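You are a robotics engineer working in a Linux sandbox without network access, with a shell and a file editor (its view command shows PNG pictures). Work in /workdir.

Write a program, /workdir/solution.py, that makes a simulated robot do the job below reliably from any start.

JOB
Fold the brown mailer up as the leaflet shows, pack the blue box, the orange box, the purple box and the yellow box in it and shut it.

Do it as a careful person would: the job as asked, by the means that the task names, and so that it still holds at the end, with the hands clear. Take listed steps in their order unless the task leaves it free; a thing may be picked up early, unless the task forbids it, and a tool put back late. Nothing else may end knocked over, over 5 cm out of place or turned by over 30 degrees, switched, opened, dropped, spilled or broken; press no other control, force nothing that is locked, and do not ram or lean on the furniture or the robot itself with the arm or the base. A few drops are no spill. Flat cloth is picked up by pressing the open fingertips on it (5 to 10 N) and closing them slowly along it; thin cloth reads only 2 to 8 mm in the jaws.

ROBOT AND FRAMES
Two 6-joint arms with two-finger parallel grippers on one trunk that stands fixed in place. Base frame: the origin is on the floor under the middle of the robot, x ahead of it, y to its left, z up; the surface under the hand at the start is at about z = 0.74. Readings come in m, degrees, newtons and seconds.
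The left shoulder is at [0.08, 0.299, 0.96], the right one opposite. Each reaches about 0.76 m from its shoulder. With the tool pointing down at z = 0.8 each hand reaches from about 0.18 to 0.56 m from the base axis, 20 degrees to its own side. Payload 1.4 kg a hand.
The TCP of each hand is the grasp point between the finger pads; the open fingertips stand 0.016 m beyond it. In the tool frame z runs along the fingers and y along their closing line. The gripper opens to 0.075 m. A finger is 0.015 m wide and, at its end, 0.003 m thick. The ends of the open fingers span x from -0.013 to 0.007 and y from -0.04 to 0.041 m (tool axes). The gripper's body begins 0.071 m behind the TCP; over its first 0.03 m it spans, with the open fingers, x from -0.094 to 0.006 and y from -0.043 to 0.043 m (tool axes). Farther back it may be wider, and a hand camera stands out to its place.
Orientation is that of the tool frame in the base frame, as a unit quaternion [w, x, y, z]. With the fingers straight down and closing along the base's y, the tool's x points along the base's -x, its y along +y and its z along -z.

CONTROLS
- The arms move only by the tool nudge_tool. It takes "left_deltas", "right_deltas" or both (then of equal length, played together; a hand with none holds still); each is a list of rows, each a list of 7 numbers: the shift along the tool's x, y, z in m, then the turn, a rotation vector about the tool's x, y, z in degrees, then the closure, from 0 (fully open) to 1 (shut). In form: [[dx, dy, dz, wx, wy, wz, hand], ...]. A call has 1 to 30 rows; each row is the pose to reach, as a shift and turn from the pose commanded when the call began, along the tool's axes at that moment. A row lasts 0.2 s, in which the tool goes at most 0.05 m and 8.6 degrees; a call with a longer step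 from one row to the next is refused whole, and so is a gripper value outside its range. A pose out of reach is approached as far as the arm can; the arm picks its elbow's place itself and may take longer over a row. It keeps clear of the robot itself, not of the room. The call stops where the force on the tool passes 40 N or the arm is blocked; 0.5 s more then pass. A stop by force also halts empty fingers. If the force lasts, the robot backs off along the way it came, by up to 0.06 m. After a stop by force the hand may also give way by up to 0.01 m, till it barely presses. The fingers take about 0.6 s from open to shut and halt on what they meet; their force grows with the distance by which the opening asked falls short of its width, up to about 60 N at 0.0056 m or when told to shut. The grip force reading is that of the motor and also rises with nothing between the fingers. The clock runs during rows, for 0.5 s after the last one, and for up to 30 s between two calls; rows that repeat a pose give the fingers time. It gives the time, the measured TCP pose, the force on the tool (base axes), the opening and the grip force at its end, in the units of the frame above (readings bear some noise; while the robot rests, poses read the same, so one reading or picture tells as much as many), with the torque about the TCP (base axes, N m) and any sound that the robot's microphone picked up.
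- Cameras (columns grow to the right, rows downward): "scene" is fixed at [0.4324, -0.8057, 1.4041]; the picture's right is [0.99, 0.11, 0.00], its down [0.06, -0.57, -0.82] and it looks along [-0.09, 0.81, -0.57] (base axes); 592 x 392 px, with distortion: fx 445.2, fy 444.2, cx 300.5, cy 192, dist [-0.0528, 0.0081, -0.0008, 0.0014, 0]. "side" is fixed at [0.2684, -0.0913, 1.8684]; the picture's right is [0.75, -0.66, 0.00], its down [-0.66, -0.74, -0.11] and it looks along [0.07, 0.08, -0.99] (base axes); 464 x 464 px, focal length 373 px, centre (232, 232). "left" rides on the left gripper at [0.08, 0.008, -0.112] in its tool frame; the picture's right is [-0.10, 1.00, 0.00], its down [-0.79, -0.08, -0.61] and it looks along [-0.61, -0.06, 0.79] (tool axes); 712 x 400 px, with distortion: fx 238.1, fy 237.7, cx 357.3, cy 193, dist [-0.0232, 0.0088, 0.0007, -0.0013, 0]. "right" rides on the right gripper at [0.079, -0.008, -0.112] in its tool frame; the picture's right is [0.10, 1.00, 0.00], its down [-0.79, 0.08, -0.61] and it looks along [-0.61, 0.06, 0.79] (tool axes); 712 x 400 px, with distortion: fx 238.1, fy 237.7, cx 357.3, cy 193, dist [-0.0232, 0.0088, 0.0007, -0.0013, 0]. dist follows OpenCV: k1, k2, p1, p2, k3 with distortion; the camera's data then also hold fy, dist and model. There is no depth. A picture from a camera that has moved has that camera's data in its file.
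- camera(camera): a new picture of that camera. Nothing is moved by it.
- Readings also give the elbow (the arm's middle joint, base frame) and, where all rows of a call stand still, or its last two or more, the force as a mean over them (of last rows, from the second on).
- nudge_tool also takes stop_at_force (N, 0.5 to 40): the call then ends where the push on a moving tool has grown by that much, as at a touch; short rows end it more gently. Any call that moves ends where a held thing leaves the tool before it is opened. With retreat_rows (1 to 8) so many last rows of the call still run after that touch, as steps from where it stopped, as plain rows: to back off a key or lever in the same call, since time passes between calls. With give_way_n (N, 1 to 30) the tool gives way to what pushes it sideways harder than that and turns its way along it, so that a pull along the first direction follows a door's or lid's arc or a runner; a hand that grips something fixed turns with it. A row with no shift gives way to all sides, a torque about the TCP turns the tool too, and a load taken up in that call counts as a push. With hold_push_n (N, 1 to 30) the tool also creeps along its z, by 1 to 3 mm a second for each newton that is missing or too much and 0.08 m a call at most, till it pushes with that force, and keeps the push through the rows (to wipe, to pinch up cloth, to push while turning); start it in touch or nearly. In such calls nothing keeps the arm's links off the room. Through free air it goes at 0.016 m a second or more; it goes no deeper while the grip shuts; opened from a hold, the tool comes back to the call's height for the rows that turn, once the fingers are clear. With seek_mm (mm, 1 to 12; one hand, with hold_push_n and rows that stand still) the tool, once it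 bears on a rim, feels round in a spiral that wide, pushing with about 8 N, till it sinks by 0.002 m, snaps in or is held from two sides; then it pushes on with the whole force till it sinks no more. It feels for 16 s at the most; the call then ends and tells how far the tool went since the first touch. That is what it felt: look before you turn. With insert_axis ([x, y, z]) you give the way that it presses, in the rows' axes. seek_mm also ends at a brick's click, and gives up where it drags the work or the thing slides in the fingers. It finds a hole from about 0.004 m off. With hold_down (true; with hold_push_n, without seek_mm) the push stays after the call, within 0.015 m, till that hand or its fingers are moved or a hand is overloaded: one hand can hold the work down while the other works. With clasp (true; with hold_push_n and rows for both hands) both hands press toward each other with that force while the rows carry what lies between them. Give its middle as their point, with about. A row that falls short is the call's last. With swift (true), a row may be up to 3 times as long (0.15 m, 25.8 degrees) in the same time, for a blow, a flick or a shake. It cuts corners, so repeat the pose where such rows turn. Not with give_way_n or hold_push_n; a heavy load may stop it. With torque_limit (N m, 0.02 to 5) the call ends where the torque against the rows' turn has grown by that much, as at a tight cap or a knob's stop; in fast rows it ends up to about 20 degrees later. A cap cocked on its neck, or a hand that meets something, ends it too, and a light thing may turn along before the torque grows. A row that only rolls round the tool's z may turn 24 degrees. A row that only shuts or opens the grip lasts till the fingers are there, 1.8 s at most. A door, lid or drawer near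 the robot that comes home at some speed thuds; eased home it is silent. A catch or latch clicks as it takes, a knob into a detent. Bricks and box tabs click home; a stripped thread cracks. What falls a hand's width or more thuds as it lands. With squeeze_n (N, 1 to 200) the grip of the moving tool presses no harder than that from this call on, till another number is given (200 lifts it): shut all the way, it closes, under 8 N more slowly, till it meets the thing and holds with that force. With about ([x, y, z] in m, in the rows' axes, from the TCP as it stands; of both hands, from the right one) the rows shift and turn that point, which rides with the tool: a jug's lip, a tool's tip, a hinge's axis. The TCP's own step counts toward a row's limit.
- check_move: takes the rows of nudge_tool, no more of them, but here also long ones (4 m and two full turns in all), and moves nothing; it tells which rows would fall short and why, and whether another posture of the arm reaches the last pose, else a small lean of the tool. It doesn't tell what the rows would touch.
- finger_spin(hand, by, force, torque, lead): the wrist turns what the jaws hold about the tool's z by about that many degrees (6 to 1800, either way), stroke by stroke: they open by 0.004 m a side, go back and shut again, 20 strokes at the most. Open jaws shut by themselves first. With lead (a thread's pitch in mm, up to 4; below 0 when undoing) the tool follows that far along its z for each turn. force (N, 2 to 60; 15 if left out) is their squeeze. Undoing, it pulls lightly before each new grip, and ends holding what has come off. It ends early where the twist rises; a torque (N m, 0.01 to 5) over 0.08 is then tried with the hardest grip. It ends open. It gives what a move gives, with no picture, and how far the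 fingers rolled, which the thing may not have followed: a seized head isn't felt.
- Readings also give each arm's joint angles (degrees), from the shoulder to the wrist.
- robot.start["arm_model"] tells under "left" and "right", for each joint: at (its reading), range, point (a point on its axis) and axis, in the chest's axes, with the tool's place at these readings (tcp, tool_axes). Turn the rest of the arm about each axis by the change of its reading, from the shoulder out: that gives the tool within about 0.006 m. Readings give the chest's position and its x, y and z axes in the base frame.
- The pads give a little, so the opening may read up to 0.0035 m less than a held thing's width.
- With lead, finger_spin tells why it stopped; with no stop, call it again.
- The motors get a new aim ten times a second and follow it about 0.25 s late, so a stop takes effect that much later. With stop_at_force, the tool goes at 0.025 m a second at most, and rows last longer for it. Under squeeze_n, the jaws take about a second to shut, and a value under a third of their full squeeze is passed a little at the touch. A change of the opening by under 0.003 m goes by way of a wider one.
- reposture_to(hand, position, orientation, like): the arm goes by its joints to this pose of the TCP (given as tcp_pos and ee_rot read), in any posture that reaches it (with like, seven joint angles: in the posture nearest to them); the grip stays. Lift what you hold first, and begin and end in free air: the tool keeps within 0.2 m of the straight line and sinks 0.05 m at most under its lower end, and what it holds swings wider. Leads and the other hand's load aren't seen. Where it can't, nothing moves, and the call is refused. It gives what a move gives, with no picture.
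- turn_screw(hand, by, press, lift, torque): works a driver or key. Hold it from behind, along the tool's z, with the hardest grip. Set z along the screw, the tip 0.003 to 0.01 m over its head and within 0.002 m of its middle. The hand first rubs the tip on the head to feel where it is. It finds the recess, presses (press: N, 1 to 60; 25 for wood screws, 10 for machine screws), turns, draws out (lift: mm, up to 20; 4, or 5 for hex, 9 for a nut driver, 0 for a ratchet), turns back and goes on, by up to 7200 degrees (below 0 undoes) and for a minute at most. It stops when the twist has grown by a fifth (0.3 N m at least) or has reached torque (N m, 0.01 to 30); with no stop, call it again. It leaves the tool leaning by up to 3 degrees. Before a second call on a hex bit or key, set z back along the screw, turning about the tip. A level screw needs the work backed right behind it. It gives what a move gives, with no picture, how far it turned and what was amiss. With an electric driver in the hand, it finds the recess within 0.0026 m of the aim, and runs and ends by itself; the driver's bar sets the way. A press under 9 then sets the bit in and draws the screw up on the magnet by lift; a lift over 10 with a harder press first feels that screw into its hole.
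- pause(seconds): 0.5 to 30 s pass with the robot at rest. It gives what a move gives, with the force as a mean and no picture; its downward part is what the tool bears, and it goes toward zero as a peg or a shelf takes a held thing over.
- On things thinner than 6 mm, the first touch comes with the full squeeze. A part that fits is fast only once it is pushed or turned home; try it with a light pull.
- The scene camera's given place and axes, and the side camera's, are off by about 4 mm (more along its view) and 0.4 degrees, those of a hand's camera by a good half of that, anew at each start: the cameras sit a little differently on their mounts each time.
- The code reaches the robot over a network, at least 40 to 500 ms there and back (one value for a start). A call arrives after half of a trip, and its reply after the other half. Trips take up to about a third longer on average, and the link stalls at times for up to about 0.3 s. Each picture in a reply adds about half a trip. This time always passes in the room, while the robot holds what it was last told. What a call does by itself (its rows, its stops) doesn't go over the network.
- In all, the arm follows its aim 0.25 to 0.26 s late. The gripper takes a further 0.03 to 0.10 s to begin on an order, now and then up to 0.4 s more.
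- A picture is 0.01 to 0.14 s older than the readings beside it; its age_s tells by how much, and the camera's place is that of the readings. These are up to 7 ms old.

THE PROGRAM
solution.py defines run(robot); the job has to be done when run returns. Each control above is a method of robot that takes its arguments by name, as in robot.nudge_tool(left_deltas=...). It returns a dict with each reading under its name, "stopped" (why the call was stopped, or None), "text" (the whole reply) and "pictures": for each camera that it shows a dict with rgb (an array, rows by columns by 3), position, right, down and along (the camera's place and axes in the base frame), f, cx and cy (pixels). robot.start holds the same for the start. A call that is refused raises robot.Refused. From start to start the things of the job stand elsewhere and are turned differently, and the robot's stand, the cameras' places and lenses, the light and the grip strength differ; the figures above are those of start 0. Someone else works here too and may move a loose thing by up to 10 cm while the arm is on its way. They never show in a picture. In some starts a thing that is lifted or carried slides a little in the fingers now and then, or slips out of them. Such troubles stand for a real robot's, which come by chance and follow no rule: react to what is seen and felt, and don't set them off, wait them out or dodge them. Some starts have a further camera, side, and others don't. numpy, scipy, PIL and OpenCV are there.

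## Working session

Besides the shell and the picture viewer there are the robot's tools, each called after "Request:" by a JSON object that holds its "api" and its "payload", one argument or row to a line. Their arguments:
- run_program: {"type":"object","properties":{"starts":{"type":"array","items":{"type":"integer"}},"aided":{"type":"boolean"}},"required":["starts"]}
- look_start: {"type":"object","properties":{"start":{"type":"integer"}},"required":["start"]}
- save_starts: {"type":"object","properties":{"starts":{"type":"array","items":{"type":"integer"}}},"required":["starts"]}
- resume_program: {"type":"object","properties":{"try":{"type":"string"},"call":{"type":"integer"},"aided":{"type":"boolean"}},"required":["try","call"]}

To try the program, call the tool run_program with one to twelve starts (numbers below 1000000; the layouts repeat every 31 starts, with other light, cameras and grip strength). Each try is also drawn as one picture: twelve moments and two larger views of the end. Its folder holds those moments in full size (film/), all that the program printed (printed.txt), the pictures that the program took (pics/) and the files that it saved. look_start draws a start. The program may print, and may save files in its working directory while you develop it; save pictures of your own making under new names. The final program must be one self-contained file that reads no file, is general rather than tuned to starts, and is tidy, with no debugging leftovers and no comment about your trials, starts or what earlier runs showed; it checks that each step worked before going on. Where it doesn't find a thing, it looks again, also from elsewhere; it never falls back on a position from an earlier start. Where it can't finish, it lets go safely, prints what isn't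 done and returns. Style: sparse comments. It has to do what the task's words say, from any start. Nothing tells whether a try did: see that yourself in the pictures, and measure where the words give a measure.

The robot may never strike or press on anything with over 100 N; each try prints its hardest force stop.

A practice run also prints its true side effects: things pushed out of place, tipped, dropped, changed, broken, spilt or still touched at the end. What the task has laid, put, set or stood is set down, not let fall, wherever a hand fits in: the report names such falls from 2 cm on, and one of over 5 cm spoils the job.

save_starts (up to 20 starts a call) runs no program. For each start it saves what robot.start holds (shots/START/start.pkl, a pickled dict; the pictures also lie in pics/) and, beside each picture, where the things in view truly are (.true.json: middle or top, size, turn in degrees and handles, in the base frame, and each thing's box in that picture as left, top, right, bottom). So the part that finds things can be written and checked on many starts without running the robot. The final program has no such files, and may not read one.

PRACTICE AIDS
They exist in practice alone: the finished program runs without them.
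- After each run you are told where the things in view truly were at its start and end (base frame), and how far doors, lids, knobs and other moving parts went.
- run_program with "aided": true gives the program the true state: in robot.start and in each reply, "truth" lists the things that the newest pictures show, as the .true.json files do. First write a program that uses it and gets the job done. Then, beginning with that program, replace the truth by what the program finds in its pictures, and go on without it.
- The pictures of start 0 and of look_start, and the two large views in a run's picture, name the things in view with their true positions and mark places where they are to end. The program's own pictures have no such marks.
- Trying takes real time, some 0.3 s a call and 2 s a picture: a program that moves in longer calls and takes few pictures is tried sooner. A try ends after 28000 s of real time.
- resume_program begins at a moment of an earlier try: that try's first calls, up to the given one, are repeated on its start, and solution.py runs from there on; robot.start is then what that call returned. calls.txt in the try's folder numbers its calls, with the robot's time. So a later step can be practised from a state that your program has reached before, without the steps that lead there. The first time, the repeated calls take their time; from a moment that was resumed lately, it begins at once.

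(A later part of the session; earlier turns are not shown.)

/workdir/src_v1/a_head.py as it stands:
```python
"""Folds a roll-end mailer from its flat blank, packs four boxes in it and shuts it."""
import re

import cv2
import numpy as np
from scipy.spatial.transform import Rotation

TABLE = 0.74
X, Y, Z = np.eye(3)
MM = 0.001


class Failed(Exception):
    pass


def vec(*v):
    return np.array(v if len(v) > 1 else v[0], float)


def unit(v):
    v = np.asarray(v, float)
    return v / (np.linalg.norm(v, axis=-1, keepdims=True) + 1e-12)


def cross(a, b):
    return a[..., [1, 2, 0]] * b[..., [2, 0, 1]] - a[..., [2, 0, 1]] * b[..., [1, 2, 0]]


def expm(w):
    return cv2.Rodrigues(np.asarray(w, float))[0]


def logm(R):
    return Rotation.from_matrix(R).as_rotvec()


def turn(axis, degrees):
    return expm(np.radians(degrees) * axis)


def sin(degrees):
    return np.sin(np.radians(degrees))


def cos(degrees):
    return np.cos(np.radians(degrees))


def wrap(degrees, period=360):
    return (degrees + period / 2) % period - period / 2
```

```bash
cd /workdir && ls && wc -l src/*.py && cat build.py && cat all an fl
```

```text
all
an
ang.py
blk.py
build.py
dry.py
ed.py
ev.py
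exp
fit0.py
fit1.py
fit2.py
fit3.py
fit4.py
fl
fm
full.txt
geo.py
jumps.py
lg
lib.py
mont.py
p.py
pics
rect.py
runs
sh.py
shots
slides.py
solution.py
src
src_v1
start0
t1.py
t10.py
t11.py
t12.py
t13.py
t14.py
t15.py
t16.py
t17.py
t18.py
t19.py
t2.py
t20.py
t3.py
t4.py
t5.py
t6.py
t7.py
t8.py
t9.py
t_loc.py
t_top.py
v
   57 src/a_head.py
   61 src/b_chain.py
   49 src/base0.py
  107 src/c_model.py
  439 src/d_vision.py
  111 src/dev.py
  222 src/e_rig.py
  370 src/f_fold.py
  255 src/g_carry.py
   29 src/kin0.py
  281 src/z_job.py
 1981 total
import sys,glob,pickle,base64
exp=sys.argv[1]
src=''.join(open(f).read() for f in sorted(glob.glob('src/?_*.py')))
if exp=='final':
    open('solution.py','w').write(src.rstrip()+'\n');sys.exit()
state=None
if len(sys.argv)>2:
    ms=[]
    for p,k in zip(sys.argv[2::2],sys.argv[3::2]):
      for d in glob.glob('runs/'+p+('' if 'start' in p else '*')):
        m=pickle.load(open(d+'/log.pkl','rb'))[1].get(k)
        if m: ms.append(m); print(d,'call',m[0])
    state=base64.b64encode(pickle.dumps(ms)).decode()
src+=open('src/dev.py').read()+open('exp/common.py').read()+open(f'exp/{exp}.py').read()+f'\ndef run(robot):\n    dev_run(robot,globals().get("Job",Rig),body,{state!r})\n'
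compile(src,'solution.py','exec');open('solution.py','w').write(src)
#!/bin/bash
p=${3:+runs/$3}; p=${p:-$(ls -d runs/* | tail -1 | cut -c1-8)}; for d in ${p}*; do echo "### $d"; grep -v '^   pic\|^[0-9]* [LR](\|^== mark' $d/dev.txt | sed -z 's/ *\n  |/ |/g' | tail -${1:-100} | cut -c1-${2:-170}; done; date +%T
#!/usr/bin/env python3
import sys,glob,re,collections
p=sys.argv[1] if len(sys.argv)>1 else sorted(glob.glob('runs/*'))[-1][5:8]
usual=dict(raise_inner=2,break_walls=1,lift_lid=1,fold_back=1,fold_front=1,tuck_ears=2,square_walls=1,raise_outer=2,roll_side=2,fold_wing=2,fold_flap=1,lower_in=4,lower_lid=1,tuck_flap=1,press_lid=1,seat_lid=1,survey=1,press_side=2)
for d in sorted(glob.glob('runs/'+p+'*')):
    L=[l for l in open(d+'/dev.txt') if not l.startswith('   pic')]
    c=collections.Counter(l.split()[1] for l in L if re.match(r'\d+ [a-z]',l))
    print(d[9:],' '.join('%s×%d'%kv for kv in c.items() if usual.get(kv[0])!=kv[1]),'|',' '.join(re.sub(r'\s+',' ',l.split('lower_in')[1]).replace('None','').replace('.','').replace(' yaw ','').strip() for l in L if 'lower_in' in l and 'EXC' not in l),*[l.strip()[:110] for l in L if 'EXC' in l or 'let_go' in l or 'clicks' in l and 'clicks 2' not in l],sep=' ')
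    for l in open(d+'/full.txt'):
        m=re.search(r'(the \w+ \w+ leant.*|heard: (?!click).*|stopped in.{50}|\w+ hand out of reach.{100})',l)
        if m and 'held thing' not in l: print('     ',l.split()[0],m[1][:140])
#!/bin/bash
# fl run from to
d=$(ls -d runs/${1}* | tail -1); awk -v a=$2 -v b=$3 '$1+0>=a && $1+0<=b' $d/full.txt | cut -c1-${4:-170}
```

```bash
cd /workdir && cat src/g_carry.py
```

```text
# ---------------------------------------------------------------- handling the boxes

CHEST = vec(-0.08, -0.44, 0.80), vec(0.168, 0.44, 0.85)
GRIP_DEPTH = 14 * MM
SQUEEZE = 35
MIDDLE = vec(0, 48, 0) * MM
# Inward corners of the blank's outline, each with the way to a free spot beside it.
FRONT_NOOK, BACK_NOOK = (162, -64, 16, -16), (162, 64, 16, 16)
WING_NOOK, FLAP_NOOK = (116, 116, 22, 9), (95, 219, 18, 16)
NOOK_PAIRS = [(WING_NOOK, WING_NOOK), (WING_NOOK, FRONT_NOOK), (FRONT_NOOK, WING_NOOK), (FLAP_NOOK, FRONT_NOOK),
              (FRONT_NOOK, FLAP_NOOK), (BACK_NOOK, FRONT_NOOK), (FRONT_NOOK, BACK_NOOK)]
PARKING = [(0.365, 0.45), (0.485, 0.45), (0.40, 0.52), (0.50, 0.51), (0.31, 0.50)]
SLOTS = {"orange": (-38, 23), "purple": (38, 23), "blue": (-29, -20), "yellow": (52, -20)}
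SURVEY = [(0.33, 0.42, 0.25, -90, 0), (0.40, 0.17, 0.27, -90, 15), (0.30, 0.27, 0.22, -90, -6)]


def hand_points(pose):
    """Points on the fingers, the rail that they run on, the camera and the wrist."""
    fingers = [(x, k * (pose.gap / 2 + back), -d) for d in (0, 12, 24, 36, 60) for k in (-1, 1)
               for x in (7, 0, -8 - 0.66 * d) for back in (0, 3 + 0.28 * d)]
    rail = [(x, y, z) for x in (-94, -44, 6) for y in (-43, 0, 43) for z in (-87, -101)]
    camera = [(x, y, z) for x in (50, 100) for y in (-20, 20) for z in (-115, -141)]
    wrist = [(x, y, -215) for x in (-78, -10) for y in (-34, 34)]
    return vec(fingers + rail + camera + wrist) * MM @ pose.R.T + pose.p


def distance(points, low, high):
    return np.linalg.norm(np.maximum(0, np.maximum(low - points, points - high)), axis=1).min()


def box_centre(name, place):
    return vec(place[0], place[1], TABLE + BOXES[name][0][2] / 2 * MM)


def suits_packing(s, R):
    return abs(R[2, 0]) < 0.3 and abs(R[2, 1]) < 0.1 and R[0, 0] + s * R[1, 0] < 0


class Packer(Folder):
    def __init__(self, robot):
        super().__init__(robot)
        self.boxes, self.taken = {}, {}

    def feasible(self, s, *poses):
        """Whether the arm can go straight through these poses, clear of the table and its own chest."""
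        arm, q = self.arm[s], self.arm[s].aim
        for pose in [poses[0]] + [a.toward(b, k / 4) for a, b in zip(poses, poses[1:]) for k in range(1, 5)]:
            points = hand_points(pose)
            if distance(points, *CHEST) < 0.033 or points[:, 2].min() < TABLE + min(0.001, pose.p[2] - TABLE - 0.007):
                return False
            q, miss = arm.solve(pose, q)
            if miss > 0.001:
                return False
        return True

    def clearance(self, points, skip=None):
        return min([distance((points - box_centre(name, place)) @ turn(Z, place[2]),
                             *np.outer([-0.5, 0.5], BOXES[name][0]) * MM)
                    for name, place in self.boxes.items() if name != skip], default=1)

    def grasps(self, s, name, upright=False):
        """Pairs of approach and grasp, the most upright first."""
        (length, width, height), place = BOXES[name][0], self.boxes[name]
        options = [(abs(lean) + 2 * abs(skew) + 2.5 * abs(tilt) + 35 * (way % 2) + 200 * abs(along), way, lean, skew,
                    tilt, along) for way in range(4) for lean in (0, 12, 24, 35, 45, 51, -12, -24, -35)
                   for skew in (0, -12, 12, -24, 24) for tilt in (0, -10, 10, -20, 20) for along in (0, -0.25, 0.25)
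                   if way % 2 == 0 or (length < OPEN - 10 and not (skew or along))]
        for _, way, lean, skew, tilt, along in sorted(options):
            R = attitude(place[2] + 90 * way + skew, lean, tilt)
            if upright and (way % 2 or not suits_packing(s, R)):
                continue
            p = box_centre(name, place) + turn(Z, place[2]) @ vec(along * length * MM, 0, height / 2 * MM - GRIP_DEPTH)
            gap = OPEN if way % 2 else min(OPEN, width + 20 + 0.6 * abs(skew) + 0.4 * abs(tilt))
            grasp = Pose(p + R[:, 2] * [0.006, 0.006, 0], R, gap)
            approach = grasp.shifted(0.05 * Z - R[:, 2] * [0.03, 0.03, 0])
            if self.clearance(hand_points(grasp), name) > 0.004 and self.feasible(s, grasp, approach):
                yield approach, grasp

    def settle(self, s, pose, **options):
        """Goes to a pose in free air and makes up for where the soft joints come to rest."""
        self.go(s, pose, **options)
        error = self.arm[s].pose().p - pose.p
        return np.clip(-error, -0.01, 0.01)

    def holds(self, s, name):
        return self.arm[s].gap > BOXES[name][0][1] - 6

    def check_grip(self, s, name):
        if not self.holds(s, name):
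            del self.taken[s]
            raise Failed(f"the {name} box slipped out")

    def release(self, s, play):
        pose = self.arm[s].goal.opened(min(OPEN, self.arm[s].gap + play))
        self.taken.pop(s, None)
        self.go(s, pose, wait=2, squeeze_n=200)
        return pose

    def let_go(self):
        """A box that is still held goes back to where it was taken."""
        for s in list(self.taken):
            pose, home = self.arm[s].pose().opened(0), self.taken.pop(s)
            with suppress(Failed):
                self.go(s, *[end.shifted((TABLE + 0.095 - end.p[2]) * Z) for end in (pose, home)], step=15)
                self.set_down(s, home)
        super().let_go()

    def spot(self, names, views):
        """Updates the places of the boxes that these pictures show; gives the names of the others."""
        found = {name: find_box(name, views, self.belief.shape()) for name in names}
        self.boxes.update({name: place for name, place in found.items() if place is not None})
        return [name for name in names if found[name] is None]

    def search(self, name):
        for stand in SURVEY:
            self.both(lambda s: [above(s, *stand)])
            if not self.spot([name], self.views(-1, 1, *self.fixed)):
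                return
        raise Failed(f"the {name} box is nowhere to be seen")

    def aside(self, s):
        return above(s, 0.37, 0.34, 0.13)

    def rake(self, s, name):
        """Draws a box that no grasp reaches toward the middle of the arm's range."""
        size, centre = vec(BOXES[name][0]) * MM, box_centre(name, self.boxes[name])
        way = unit((vec(0.42, -0.3 * s, 0) - centre) * [1, 1, 0])
        behind = 0.5 / abs(way @ turn(Z, self.boxes[name][2]) / size).max()
        bearing = np.degrees(np.arctan2(centre[1] + 0.3 * s, centre[0] - 0.06))
        hands = [attitude(180, lean) for lean in (-15, -30, -45)] + [
            attitude(bearing - 90 * s, 0, -s * tilt) for tilt in (30, 50, 60, 68)]
        for margin, R in [(margin, R) for margin in (0.018, 0.008, -0.005) for R in hands]:
            start = Pose(centre - (behind + margin) * way + (size[2] / 2 - GRIP_DEPTH * R[2, 2] ** 2) * Z, R, 0,
                         np.r_[-2 * Z, 0, 0, 0])
            end = Pose(start.p + 0.08 * way, R, 0, start.push)
            if self.feasible(s, start.shifted(0.03 * Z), start, end):
                self.go(s, end.shifted(0.05 * Z), start.shifted(0.03 * Z))
                return self.go(s, start, end, end.shifted(0.05 * Z), step=8)

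    def pick(self, name):
        """Grips a box where a last look shows it; gives the side of the hand."""
        for _ in range(6):
            before = self.boxes[name]
            s = 1 if before[1] < 0 else -1
            self.go(s, self.aside(s))
            approach, grasp = next(self.grasps(s, name, True), None) or next(self.grasps(s, name), (None, None))
            if grasp:
                self.go(s, approach)
            else:
                self.rake(s, name)
            if not grasp or self.spot([name], self.views(s)):
                self.search(name)
                continue
            shift = box_centre(name, self.boxes[name]) - box_centre(name, before)
            twist = wrap(self.boxes[name][2] - before[2], 180)
            if np.linalg.norm(shift) > 0.015 or abs(twist) > 12:
                continue
            grasp = grasp.turned(box_centre(name, before), Z, twist).shifted(shift)
            grasp = grasp.shifted(self.settle(s, grasp.shifted(0.03 * Z), step=10))
            self.go(s, grasp.shifted(0.028 * Z), grasp, step=8)
            self.go(s, grasp.opened(0), wait=4, squeeze_n=SQUEEZE)
            if self.holds(s, name):
                self.boxes[name][2] += wrap(np.degrees(np.arctan2(*grasp.R[1::-1, 1])) - self.boxes[name][2], 90)
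                self.taken[s] = self.arm[s].pose().opened(0)
                return s
            self.go(s, grasp, grasp, approach, squeeze_n=200)
        raise Failed(f"the {name} box could not be gripped")

    def set_down(self, s, pose):
        pose = pose.shifted(self.settle(s, pose.shifted(0.012 * Z), step=10))
        self.go(s, pose.shifted(-0.002 * Z), step=4)
        self.go(s, self.release(s, 14).shifted(0.075 * Z), step=10)

    def park(self, s, name):
        """Sets a held box down at the side, out of the way of the folding."""
        held, centre = self.taken[s], box_centre(name, self.boxes[name])
        spots = [vec(x, -s * y, centre[2]) for x, y in PARKING]
        for spot in [spot for spot in spots if self.clearance(spot[None], name) > 0.058]:
            for yaw in (0, 180, 30, -30, 150, -150, 60, -60, 120, -120, 90, -90):
                down = held.turned(centre, Z, wrap(yaw - self.boxes[name][2])).shifted(spot - centre)
                way = [held.shifted(0.045 * Z), down.shifted(0.045 * Z)]
                if self.clearance(hand_points(down), name) > 0.015 and self.feasible(s, way[0].toward(way[1], 0.1),
                                                                                    way[1], down):
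                    self.go(s, *way, step=18)
                    self.check_grip(s, name)
                    self.set_down(s, down)
                    self.boxes[name] = vec(*spot[:2], yaw)
                    return self.go(s, self.aside(s))
        raise Failed(f"there is no room to set the {name} box aside")

    def lower_in(self, s, name, middle, lean):
        """Lowers a held box into its place in the mailer and lets go, unless it meets something on the way."""
        u, v = SLOTS[name]

        def at(u, v, bottom, tilt=0):
            pose = self.at(s, s * u, v, bottom + BOXES[name][0][2] / 2, 0, lean, tilt)
            return pose.shifted(-pose.R @ middle)
        tilt = -5 * (v > 0)
        self.go(s, at(s * 200, -15, 74), at(u, -15, 74), step=18)
        fix = self.settle(s, at(u, v, 66, tilt), step=10)
        for bottom in (42, 20, 6):
            self.go(s, at(u, v, bottom, tilt).shifted(fix), step=6)
            if not self.holds(s, name) or self.arm[s].pose().p[2] > at(u, v, bottom + 11, tilt).p[2]:
                self.go(s, at(u, v, 74, tilt), at(u, -15, 74), at(s * 215, -15, 74), step=15)
                self.check_grip(s, name)
                raise Failed(f"the {name} box met something")
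        self.go(s, at(u, v, 2, tilt).shifted(fix), step=4)
        pose = self.release(s, 8)
        self.go(s, pose.shifted(0.05 * Z), at(u, -15, 70).opened(pose.gap), step=10)
        self.go(s, at(s * 170, -20, 80).opened(pose.gap))

    def poke(self, s, points):
        """Poses that lead the shut fingertips along points on the table. A slight lean would ride up on card."""
        for camera, lean, tilt in ((-90, 0, 0), (-50, 32, 0), (-60, 42, 0), (-60, 54, 0), (0, 0, 0), (0, 0, 14)):
            R = attitude(s * (camera - 90), lean, s * tilt)
            poses = [Pose(point - R[:, 0] * 0.003 * (lean > 0), R) for point in points]
            if self.feasible(s, poses[0].shifted(0.04 * Z), *poses, poses[-1].shifted(0.04 * Z)):
                return poses

    def cage(self, pairs, shift, twist, nearest):
        """Ways for the two hands to enter opposite nooks of the blank's outline and take it along."""
        shape = self.belief.shape()
        middle = shape.place(0, MIDDLE)
        for k, pair in [(k, pair) for pair in pairs for k in (1, -1)]:
            tracks = {}
            for s, (u, v, du, dv) in zip((-1, 1), pair):
                entry, nook = (shape.place(0, vec(k * s * (u + out * du), v + out * dv, 0) * MM) for out in (1, 0))
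                tracks[s] = vec([entry] + [middle + share * shift + turn(Z, share * twist) @ (nook - middle)
                                           for share in (0, 0.2, 0.4, 0.6, 0.8, 0.95, 1)])
            if (tracks[-1] - tracks[1])[:, 1].min() > 0.08 and min(t[:, 0].min() for t in tracks.values()) > nearest:
                ways = {s: self.poke(s, track) for s, track in tracks.items()}
                if all(ways.values()) and min(cdist(hand_points(a), hand_points(b)).min()
                                              for a, b in zip(*ways.values())) > 0.07:
                    return pair, ways

    def drag(self, ways):
        def at(s, i, clasp=3.0, pull=0 * X):
            inward = unit((ways[-s][i].p - ways[s][i].p) * [1, 1, 0])
            return Pose(ways[s][i].p, ways[s][i].R, 0, np.r_[pull + clasp * inward - 4.5 * Z, 0, 0, 0])
        self.both(lambda s: [ways[s][0].shifted(0.05 * Z), ways[s][0].shifted(0.012 * Z)])
        self.both(lambda s: [ways[s][0], at(s, 0, 0)], step=4)
        self.both(lambda s: [at(s, 1, 2, 3.5 * unit(ways[s][1].p - ways[s][0].p))], step=4)
        seat = {s: arm.pose().p - ways[s][1].p for s, arm in self.arm.items()}
        spread = {s: (seat[s] - seat[-s]) / 2 for s in seat}
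        pull = {s: 3 * unit(way[2].p - way[1].p) for s, way in ways.items()}
        for i in (2, 3, 4, 5, 6, 7, 7):
            self.both(lambda s: [at(s, i, pull=pull[s])], step=8)
            for s, arm in self.arm.items():
                pull[s] = np.clip(pull[s] + 130 * (ways[s][i].p + spread[s] - arm.pose().p) * [1, 1, 0], -6, 6)
        reached = {s: arm.pose().opened(0) for s, arm in self.arm.items()}
        away = {s: 0.01 * unit(reached[s].p - reached[-s].p) for s in reached}
        self.both(lambda s: [reached[s], reached[s].shifted(away[s] + 0.008 * Z), reached[s].shifted(away[s] + 0.05 * Z)],
                  step=10)
```

```bash
cd /workdir && cat src/a_head.py src/b_chain.py src/c_model.py src/e_rig.py
```

```text
"""Folds a roll-end mailer from its flat blank, packs four boxes in it and shuts it."""
import re
from contextlib import suppress

import cv2
import numpy as np
from scipy.ndimage import map_coordinates
from scipy.optimize import minimize
from scipy.spatial.distance import cdist
from scipy.spatial.transform import Rotation

TABLE = 0.74
X, Y, Z = np.eye(3)
MM = 0.001


class Failed(Exception):
    pass


def vec(*v):
    return np.array(v if len(v) > 1 else v[0], float)


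def unit(v):
    v = np.asarray(v, float)
    return v / (np.linalg.norm(v, axis=-1, keepdims=True) + 1e-12)


def cross(a, b):
    return a[..., [1, 2, 0]] * b[..., [2, 0, 1]] - a[..., [2, 0, 1]] * b[..., [1, 2, 0]]


def expm(w):
    return cv2.Rodrigues(np.asarray(w, float))[0]


def logm(R):
    return Rotation.from_matrix(R).as_rotvec()


def turn(axis, degrees):
    return expm(np.radians(degrees) * axis)


def sin(degrees):
    return np.sin(np.radians(degrees))


def cos(degrees):
    return np.cos(np.radians(degrees))


def wrap(degrees, period=360):
    return (degrees + period / 2) % period - period / 2


# ---------------------------------------------------------------- arm model

TIP = vec(0, 0, 0.016)
SAG = np.radians([0, 0.07, 0.05, 0.41, 0.55, 0])    # gear flex per N m
PLAY = np.radians([0.18, 0, 0, 0, 0.08, 0.08])     # backlash that gravity doesn't take up
DRAG = np.radians([0.25, 0.55, 0.55, 0.45, 0.42, 0.43])    # lag from friction
STIFFNESS = vec(80, 80, 80, 10, 10, 10)
USUAL_LOAD = vec(0, 9, 5, 0.7, 0, 0)


class Chain:
    """Kinematics of one arm up to the middle of its fingertips."""

    def __init__(self, model, chest, chest_axes):
        C = vec(chest_axes).T
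        self.used = [i for i, a in enumerate(model["axis"]) if np.linalg.norm(a) > 0.5]
        self.axis = unit(vec(model["axis"])[self.used] @ C.T)
        self.point = vec(model["point"])[self.used] @ C.T + chest
        self.at = np.radians(model["at"])[self.used]
        self.low, self.high = np.radians(model["range"])[self.used].T
        self.R = Rotation.from_matrix(C @ vec(model["tool_axes"]).T).as_matrix()
        self.tip = C @ vec(model["tcp"]) + chest + self.R @ TIP

    def fk(self, q):
        R, t = np.eye(3), np.zeros(3)
        axes, points = np.empty((6, 3)), np.empty((6, 3))
        for i, angle in enumerate(q - self.at):
            axes[i], points[i] = R @ self.axis[i], R @ self.point[i] + t
            R = R @ expm(self.axis[i] * angle)
            t = points[i] - R @ self.point[i]
        return R @ self.tip + t, R @ self.R, axes, points

    def ik(self, p, R, q, low=None, high=None):
        low, high = (self.low, self.high) if low is None else (low, high)
        q = np.clip(q, low, high)
        for _ in range(40):
            p0, R0, axes, points = self.fk(q)
            miss = np.r_[p - p0, 0.05 * logm(R @ R0.T)]
            J = np.r_[cross(axes, p0 - points).T, 0.05 * axes.T]
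            for _ in range(2):
                step = np.linalg.solve(J.T @ J + 1e-6 * np.eye(6), J.T @ miss)
                J[:, ((q <= low) & (step < 0)) | ((q >= high) & (step > 0))] = 0
            size = abs(step).max()
            if size < 1e-4:
                break
            q = np.clip(q + step * min(1, 0.3 / size), low, high)
        return q, np.linalg.norm(miss)

    def yielding(self, q, push):
        p, _, axes, points = self.fk(q)
        return (cross(axes, p - points) @ push[:3] + axes @ push[3:]) * (1 / STIFFNESS + SAG)

    def load(self, q):
        p, R, axes, at = self.fk(q)
        mass = vec(0, 1.4, 1.0, 0.45, 0.4, 0.7)
        where = vec(at[0], (at[1] + at[2]) / 2, (at[2] + at[3]) / 2, at[4], at[5],
                    p + R @ vec(-0.044, 0, -0.106))
        moment = vec([mass[j:] @ (where[j:] - at[j]) for j in range(6)])
        return 9.8 * (cross(moment, -Z) * axes).sum(1) - USUAL_LOAD


# ---------------------------------------------------------------- mailer model
# The mailer's frame, in mm: x to its right, y toward its lid, z up from the table.

CARD = 3.0
HALF_DEPTH, HALF_WIDTH, HEIGHT, LID = 56.5, 103.2, 55.0, 109.8


def mirrored(half):
    return half + [(-u, v) for u, v in half[::-1]]


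def cut_panels():
    """name: (parent, point of its crease, axis of its crease, outline when flat)"""
    panels = {
        "base": (None, (0, 56.5), -X, mirrored([(103.2, -56.5), (103.2, 56.5)])),
        "front": ("base", (0, -56.5), -X, mirrored(
            [(4, -101), (9, -105), (11, -111.5), (101, -111.5), (101, -56.5)])),
        "back": ("base", (0, 56.5), X, mirrored([(101, 56.5), (101, 111.5)])),
        "lid": ("back", (0, 111.5), X, mirrored([(93, 111.5), (93, 221.3)])),
        "flap": ("lid", (0, 221.3), X, mirrored(
            [(87.5, 221.3), (87.5, 250), (86, 257.5), (82, 263.6), (76, 267.7), (68.5, 269.2)])),
    }
    ear = [(100, 59.3), (149, 59.3), (152, 62.3), (152, 93.7), (127.5, 107.6), (100, 109.3)]
    for s in (-1, 1):
        for name, parent, u, outline in (
                ("front ear", "front", 100, [(u, -v) for u, v in ear[::-1]]),
                ("back ear", "back", 100, ear),
                ("outer", "base", 103.2, [(103.2, -57.5), (158.3, -57.5), (158.3, 57.5), (103.2, 57.5)]),
                ("top", ("outer", s), 158.3, [(158.3, -53.3), (165.2, -53.3), (165.2, 53.3), (158.3, 53.3)]),
                ("inner", ("top", s), 165.2, [(165.2, -53.3), (218, -50.2), (218, 50.2), (165.2, 53.3)]),
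                ("wing", "lid", 91.8, [(91.8, 114), (103, 117), (113, 124), (122, 134), (130, 146),
                                       (138, 160), (138, 197.5), (91.8, 214)])):
            panels[name, s] = (parent, (s * u, 0), -s * Y, [(s * u, v) for u, v in outline][::s])
    return panels


PANELS = cut_panels()
NAMES = list(PANELS)
INDEX = {name: i for i, name in enumerate(NAMES)}
PARENT = [INDEX.get(panel[0], -1) for panel in PANELS.values()]
PIVOT = vec([(*panel[1], CARD / 2) for panel in PANELS.values()]) * MM
AXIS = vec([panel[2] for panel in PANELS.values()])
OUTLINE = [vec(panel[3]) for panel in PANELS.values()]


def carried_by():
    carried = np.eye(len(NAMES), dtype=bool)
    for i in range(1, len(NAMES)):
        carried[i] |= carried[PARENT[i]]
    return carried


def panel_masks():
    masks = np.zeros((len(NAMES), 600, 600), np.uint8)
    for mask, outline in zip(masks, OUTLINE):
        cv2.fillPoly(mask, [np.round((outline + 300) * 8).astype(np.int32)], 1, shift=3)
    return masks.astype(bool)


def edge_points(step=4):
    owner, points, outward = [], [], []
    for i, outline in enumerate(OUTLINE):
        for a, b in zip(outline, np.roll(outline, -1, 0)):
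            count = int(np.linalg.norm(b - a) / step)
            for p in [a + (b - a) * (k + 0.5) / count for k in range(count)]:
                if not (abs(p[0]) > 217 and 16 < abs(p[1]) < 43):
                    owner.append(i)
                    points.append((*p, CARD / 2))
                    outward.append(unit([b[1] - a[1], a[0] - b[0], 0]))
    return np.array(owner), vec(points) * MM, vec(outward)


CARRIED = carried_by()
MASKS = panel_masks()
EDGE_OWNER, EDGE_POINT, EDGE_OUT = edge_points()
EDGE_CUT = ~MASKS.any(0)[tuple((EDGE_POINT / MM + 1.3 * EDGE_OUT + 300.5).astype(int).T[1::-1])]


class Shape:
    """The panels' places for a pose (x, y, yaw) and crease angles in radians."""

    def __init__(self, pose, angles):
        self.R, self.t = np.empty((len(NAMES), 3, 3)), np.empty((len(NAMES), 3))
        for i, parent in enumerate(PARENT):
            R, t = (self.R[parent], self.t[parent]) if i else (expm(Z * pose[2]), vec(pose[0], pose[1], TABLE))
            self.R[i] = R @ expm(AXIS[i] * angles[i])
            self.t[i] = t + (R - self.R[i]) @ PIVOT[i]

    def place(self, owner, points):
        return self.direct(owner, points) + self.t[owner]

    def direct(self, owner, directions):
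        return np.einsum("...ij,...j->...i", self.R[owner], directions)

    def corners(self, i):
        return self.place(i, np.c_[OUTLINE[i], np.full(len(OUTLINE[i]), CARD / 2)] * MM)

    def cast(self, origin, rays, panels=slice(None)):
        """Distance along each ray to each panel; infinite where it misses."""
        o = np.einsum("kji,kj->ki", self.R[panels], origin - self.t[panels])[:, None]
        d = rays @ self.R[panels]
        reach = (CARD / 2 * MM - o[..., 2]) / (d[..., 2] + 1e-12)
        uv = np.clip((o[..., :2] + reach[..., None] * d[..., :2]) / MM + 300.5, 0, 599).astype(int)
        hit = MASKS[np.arange(len(NAMES))[panels, None], uv[..., 1], uv[..., 0]]
        return np.where(hit & (reach > 0), reach, np.inf)


# ---------------------------------------------------------------- moving

OPEN = 75.0
SIDE_NAME = {-1: "left", 1: "right"}


class Pose:
    """Place of the fingertips' middle, the tool's axes, the opening in mm and the push that the tool exerts."""

    def __init__(self, p, R, gap=0.0, push=np.zeros(6)):
        self.p, self.R, self.gap, self.push = p, R, gap, push

    def toward(self, other, share):
        return Pose(self.p + share * (other.p - self.p), self.R @ expm(share * logm(self.R.T @ other.R)),
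                    self.gap + share * (other.gap - self.gap), self.push + share * (other.push - self.push))

    def shifted(self, by):
        return Pose(self.p + by, self.R, self.gap)

    def turned(self, point, axis, degrees):
        R = turn(axis, degrees)
        return Pose(point + R @ (self.p - point), R @ self.R, self.gap)

    def opened(self, gap):
        return Pose(self.p, self.R, gap)


def attitude(camera, lean=0.0, tilt=0.0):
    """Fingers down, the camera at a bearing; the hand leans toward it and tilts to the left of it."""
    return turn(Z, camera) @ turn(X, -tilt) @ turn(Y, lean) @ np.diag([1.0, -1, -1])


def above(s, x, y, height, camera=-90.0, lean=0.0, tilt=0.0, gap=OPEN):
    """A pose over the table, written for the right side and mirrored by s; y counts outward."""
    return Pose(vec(x, -s * y, TABLE + height), attitude(s * (camera - 90), lean, s * tilt), gap)


class Arm:
    def __init__(self, name, belief, reply):
        self.name, self.belief, self.chain = name, belief, belief.chains[name]
        self.read(reply)
        self.adopt()

    def read(self, reply):
        self.q = np.radians(reply[self.name + "_joint angles"])[self.chain.used]
        self.gap = reply[self.name + "_finger_gap"] / MM
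        self.force = vec(reply[self.name + "_contact_force"])

    def adopt(self):
        """Takes the present pose as the commanded one."""
        self.aim, self.sent, self.way = self.q, self.q, np.zeros(6)
        self.goal, self.unsure = self.pose(), True

    def slack(self):
        return np.clip((self.sent - self.q) / DRAG * 1.5, -1, 1)

    def pose(self):
        lag = self.sent - self.q
        flex = SAG * STIFFNESS * (lag - np.clip(lag, -DRAG, DRAG))
        q = self.q + self.belief.joint_error(self.name, self.q) - PLAY * self.slack() - flex
        p, R = self.chain.fk(q)[:2]
        return Pose(p + self.belief.offset(self.name, R), R, self.gap)

    def solve(self, pose, seed):
        error = self.belief.joint_error(self.name, seed)
        low, high = self.chain.low + np.radians([2, 2, 28, 2, 2, 2]), self.chain.high - np.radians([2, 2, 6, 2, 2, 2])
        q, miss = self.chain.ik(pose.p - self.belief.offset(self.name, pose.R), pose.R, seed + error,
                                low + error, high + error)
        return q - error, miss

    def compliance(self):
        p, _, axes, points = self.chain.fk(self.aim)
        J = cross(axes, p - points)
        return J.T * (1 / STIFFNESS + SAG) @ J

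    def lead(self, push):
        """Joint offsets that make the push, short of the lag at which the arm counts as blocked."""
        if not push.any():
            return 0
        lag = np.linalg.norm(self.compliance() @ push[:3]) / MM
        return self.chain.yielding(self.aim, push) / max(1, lag / (42 + 3.2 * np.linalg.norm(push[:3])))

    def rows_between(self, a, b, step, swing):
        give = self.compliance() @ (b.push - a.push)[:3]
        return (max(np.linalg.norm(b.p - a.p) / MM / step, np.degrees(np.linalg.norm(logm(a.R.T @ b.R))) / swing)
                + np.linalg.norm(give) / 0.012)

    def rows(self, poses):
        """Rows for nudge_tool that lead each joint by as much as friction and push hold it back."""
        p0, R0 = p, R = self.chain.fk(self.sent)[:2]
        rows, self.miss = [], 0
        for pose in poses:
            q, miss = self.solve(pose, self.aim)
            self.miss = max(self.miss, miss)
            self.way = np.clip(self.way + (q - self.aim) / np.radians(0.2), -1, 1)
            self.aim, self.goal = q, pose
            wanted = q + (DRAG + PLAY) * self.way + self.lead(pose.push)
            p1, R1 = self.chain.fk(wanted)[:2]
            length = max(np.linalg.norm(p1 - p) / 0.046, np.linalg.norm(logm(R.T @ R1)) / 0.145, 1)
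            self.sent = self.sent + (wanted - self.sent) / length
            p, R = self.chain.fk(self.sent)[:2]
            row = np.r_[R0.T @ (p - R @ TIP - p0 + R0 @ TIP), np.degrees(logm(R0.T @ R)),
                        np.clip(1 - pose.gap / OPEN, 0, 1)]
            rows.append([float(value) for value in row])
        return rows


class Rig:
    """The two arms and the cameras. Side -1 is the left, +1 the right."""

    def __init__(self, robot):
        self.robot = robot
        start = robot.start
        self.belief = Belief({hand: Chain(start["arm_model"][hand], vec(start["chest position"]),
                                          start["chest axes"]) for hand in HANDS})
        self.arm = {s: Arm(name, self.belief, start) for s, name in SIDE_NAME.items()}
        self.fixed = [name for name in ("scene", "side") if name in start["pictures"]]
        self.balance = dict.fromkeys(CAMERAS, 1)
        self.heard = ""

    def call(self, control, **arguments):
        reply = control(**arguments)
        self.heard += reply["text"]
        return reply

    def view(self, camera):
        """A new picture from a fixed camera, or from the hand of that side."""
        name, arm = SIDE_NAME.get(camera, camera), self.arm.get(camera)
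        picture = self.call(self.robot.camera, camera=name)["pictures"][name]
        view = View(name, picture, arm.q, arm.slack()) if arm else View(name, picture)
        view.rgb *= self.balance[name]
        self.belief.seat(view)
        return view

    def views(self, *cameras):
        return [self.view(camera) for camera in cameras]

    def plan(self, ways, step, swing):
        paths = {s: [self.arm[s].goal] for s in ways}
        for i in range(max(map(len, ways.values()))):
            legs = {s: (paths[s][-1], way[min(i, len(way) - 1)]) for s, way in ways.items()}
            count = int(max(self.arm[s].rows_between(*legs[s], step, swing) for s in legs)) + 1
            for s, (a, b) in legs.items():
                paths[s] += [a.toward(b, (k + 1) / count) for k in range(count)]
        for s, path in paths.items():
            q = self.arm[s].aim
            for pose in path:
                q, miss = self.arm[s].solve(pose, q)
                if miss > 0.025:
                    raise Failed("a pose was out of reach")
        return {s: path[1:] for s, path in paths.items()}

    def move(self, ways, step=30.0, swing=6.0, wait=0, **options):
        """Leads the hands together through their poses, by up to step mm and swing degrees a row."""
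        paths = {s: path + path[-1:] * wait for s, path in self.plan(ways, step, swing).items()}
        slips = 0
        while any(paths.values()):
            rows = {SIDE_NAME[s] + "_deltas": self.arm[s].rows(path[:30]) for s, path in paths.items()}
            reply = self.call(self.robot.nudge_tool, **rows, **options)
            for arm in self.arm.values():
                arm.read(reply)
            if not (reply["stopped"] or "as far as the arm can" in reply["text"]):
                paths = {s: path[30:] for s, path in paths.items()}
                continue
            slip = re.search(r"stopped in row (\d+).*left the tool", reply["text"])
            row = int(slip[1]) - 1 if slip else 0
            rest = {s: paths[s][row:] if s in paths else [arm.goal] for s, arm in self.arm.items()}
            for arm in self.arm.values():
                arm.adopt()
            slips += 1
            if not slip or slips > 4:
                raise Failed(reply["stopped"] or "a pose was out of reach")
            paths = self.plan(rest, step, swing)

    def anchor(self):
        """A stop leaves the commanded poses known only roughly; in free air this sets them anew."""
        for arm in self.arm.values():
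            if arm.unsure:
                p, R = arm.chain.fk(arm.sent)[:2]
                arm.read(self.robot.reposture_to(
                    hand=arm.name, position=(p - R @ TIP).tolist(),
                    orientation=np.roll(Rotation.from_matrix(R).as_quat(), 1).tolist(),
                    like=np.degrees(np.insert(arm.sent, 2, 0)).tolist()))
                arm.unsure = False

    def go(self, s, *poses, **options):
        self.move({s: poses}, **options)

    def track(self, s, *poses, **options):
        """Goes through poses against a resistance, aiming beyond each by what the last one fell short."""
        lead = 0 * X
        for pose in poses:
            self.go(s, Pose(pose.p + lead, pose.R, pose.gap, pose.push), **options)
            lead = np.clip(lead + 0.7 * (pose.p - self.arm[s].pose().p), -0.012, 0.012)

    def both(self, way, **options):
        self.move({s: way(s) for s in self.arm}, **options)

    def at(self, s, u, v, w, camera, lean=0.0, tilt=0.0, gap=0.0, finger=0, push=(0, 0, 0)):
        """A pose in the mailer's frame (mm, degrees), written for the right side and mirrored by s.

        With finger 1 the point is the tip of the finger that a positive tilt lowers, with -1 the other's."""
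        x, y, yaw = self.belief["pose"]
        frame = expm(Z * yaw)
        R = frame @ attitude(90 + s * (camera - 90), lean, s * tilt)
        lever, force = -R[:, 1] * s * finger * gap / 2 * MM, frame @ (vec(push) * [s, 1, 1])
        return Pose(vec(x, y, TABLE) + frame @ vec(s * u, v, w) * MM - lever, R, gap,
                    np.r_[force, cross(lever, force)])

    def crease(self, name):
        shape, i = self.belief.shape(), INDEX[name]
        return shape.place(i, PIVOT[i]), shape.direct(i, AXIS[i])

    def local(self, p):
        x, y, yaw = self.belief["pose"]
        return expm(Z * yaw).T @ (p - vec(x, y, TABLE)) / MM

    def fingertip(self, s, finger=1):
        pose = self.arm[s].pose()
        return self.local(pose.p - s * finger * pose.R[:, 1] * pose.gap / 2 * MM) * [s, 1, 1]
```

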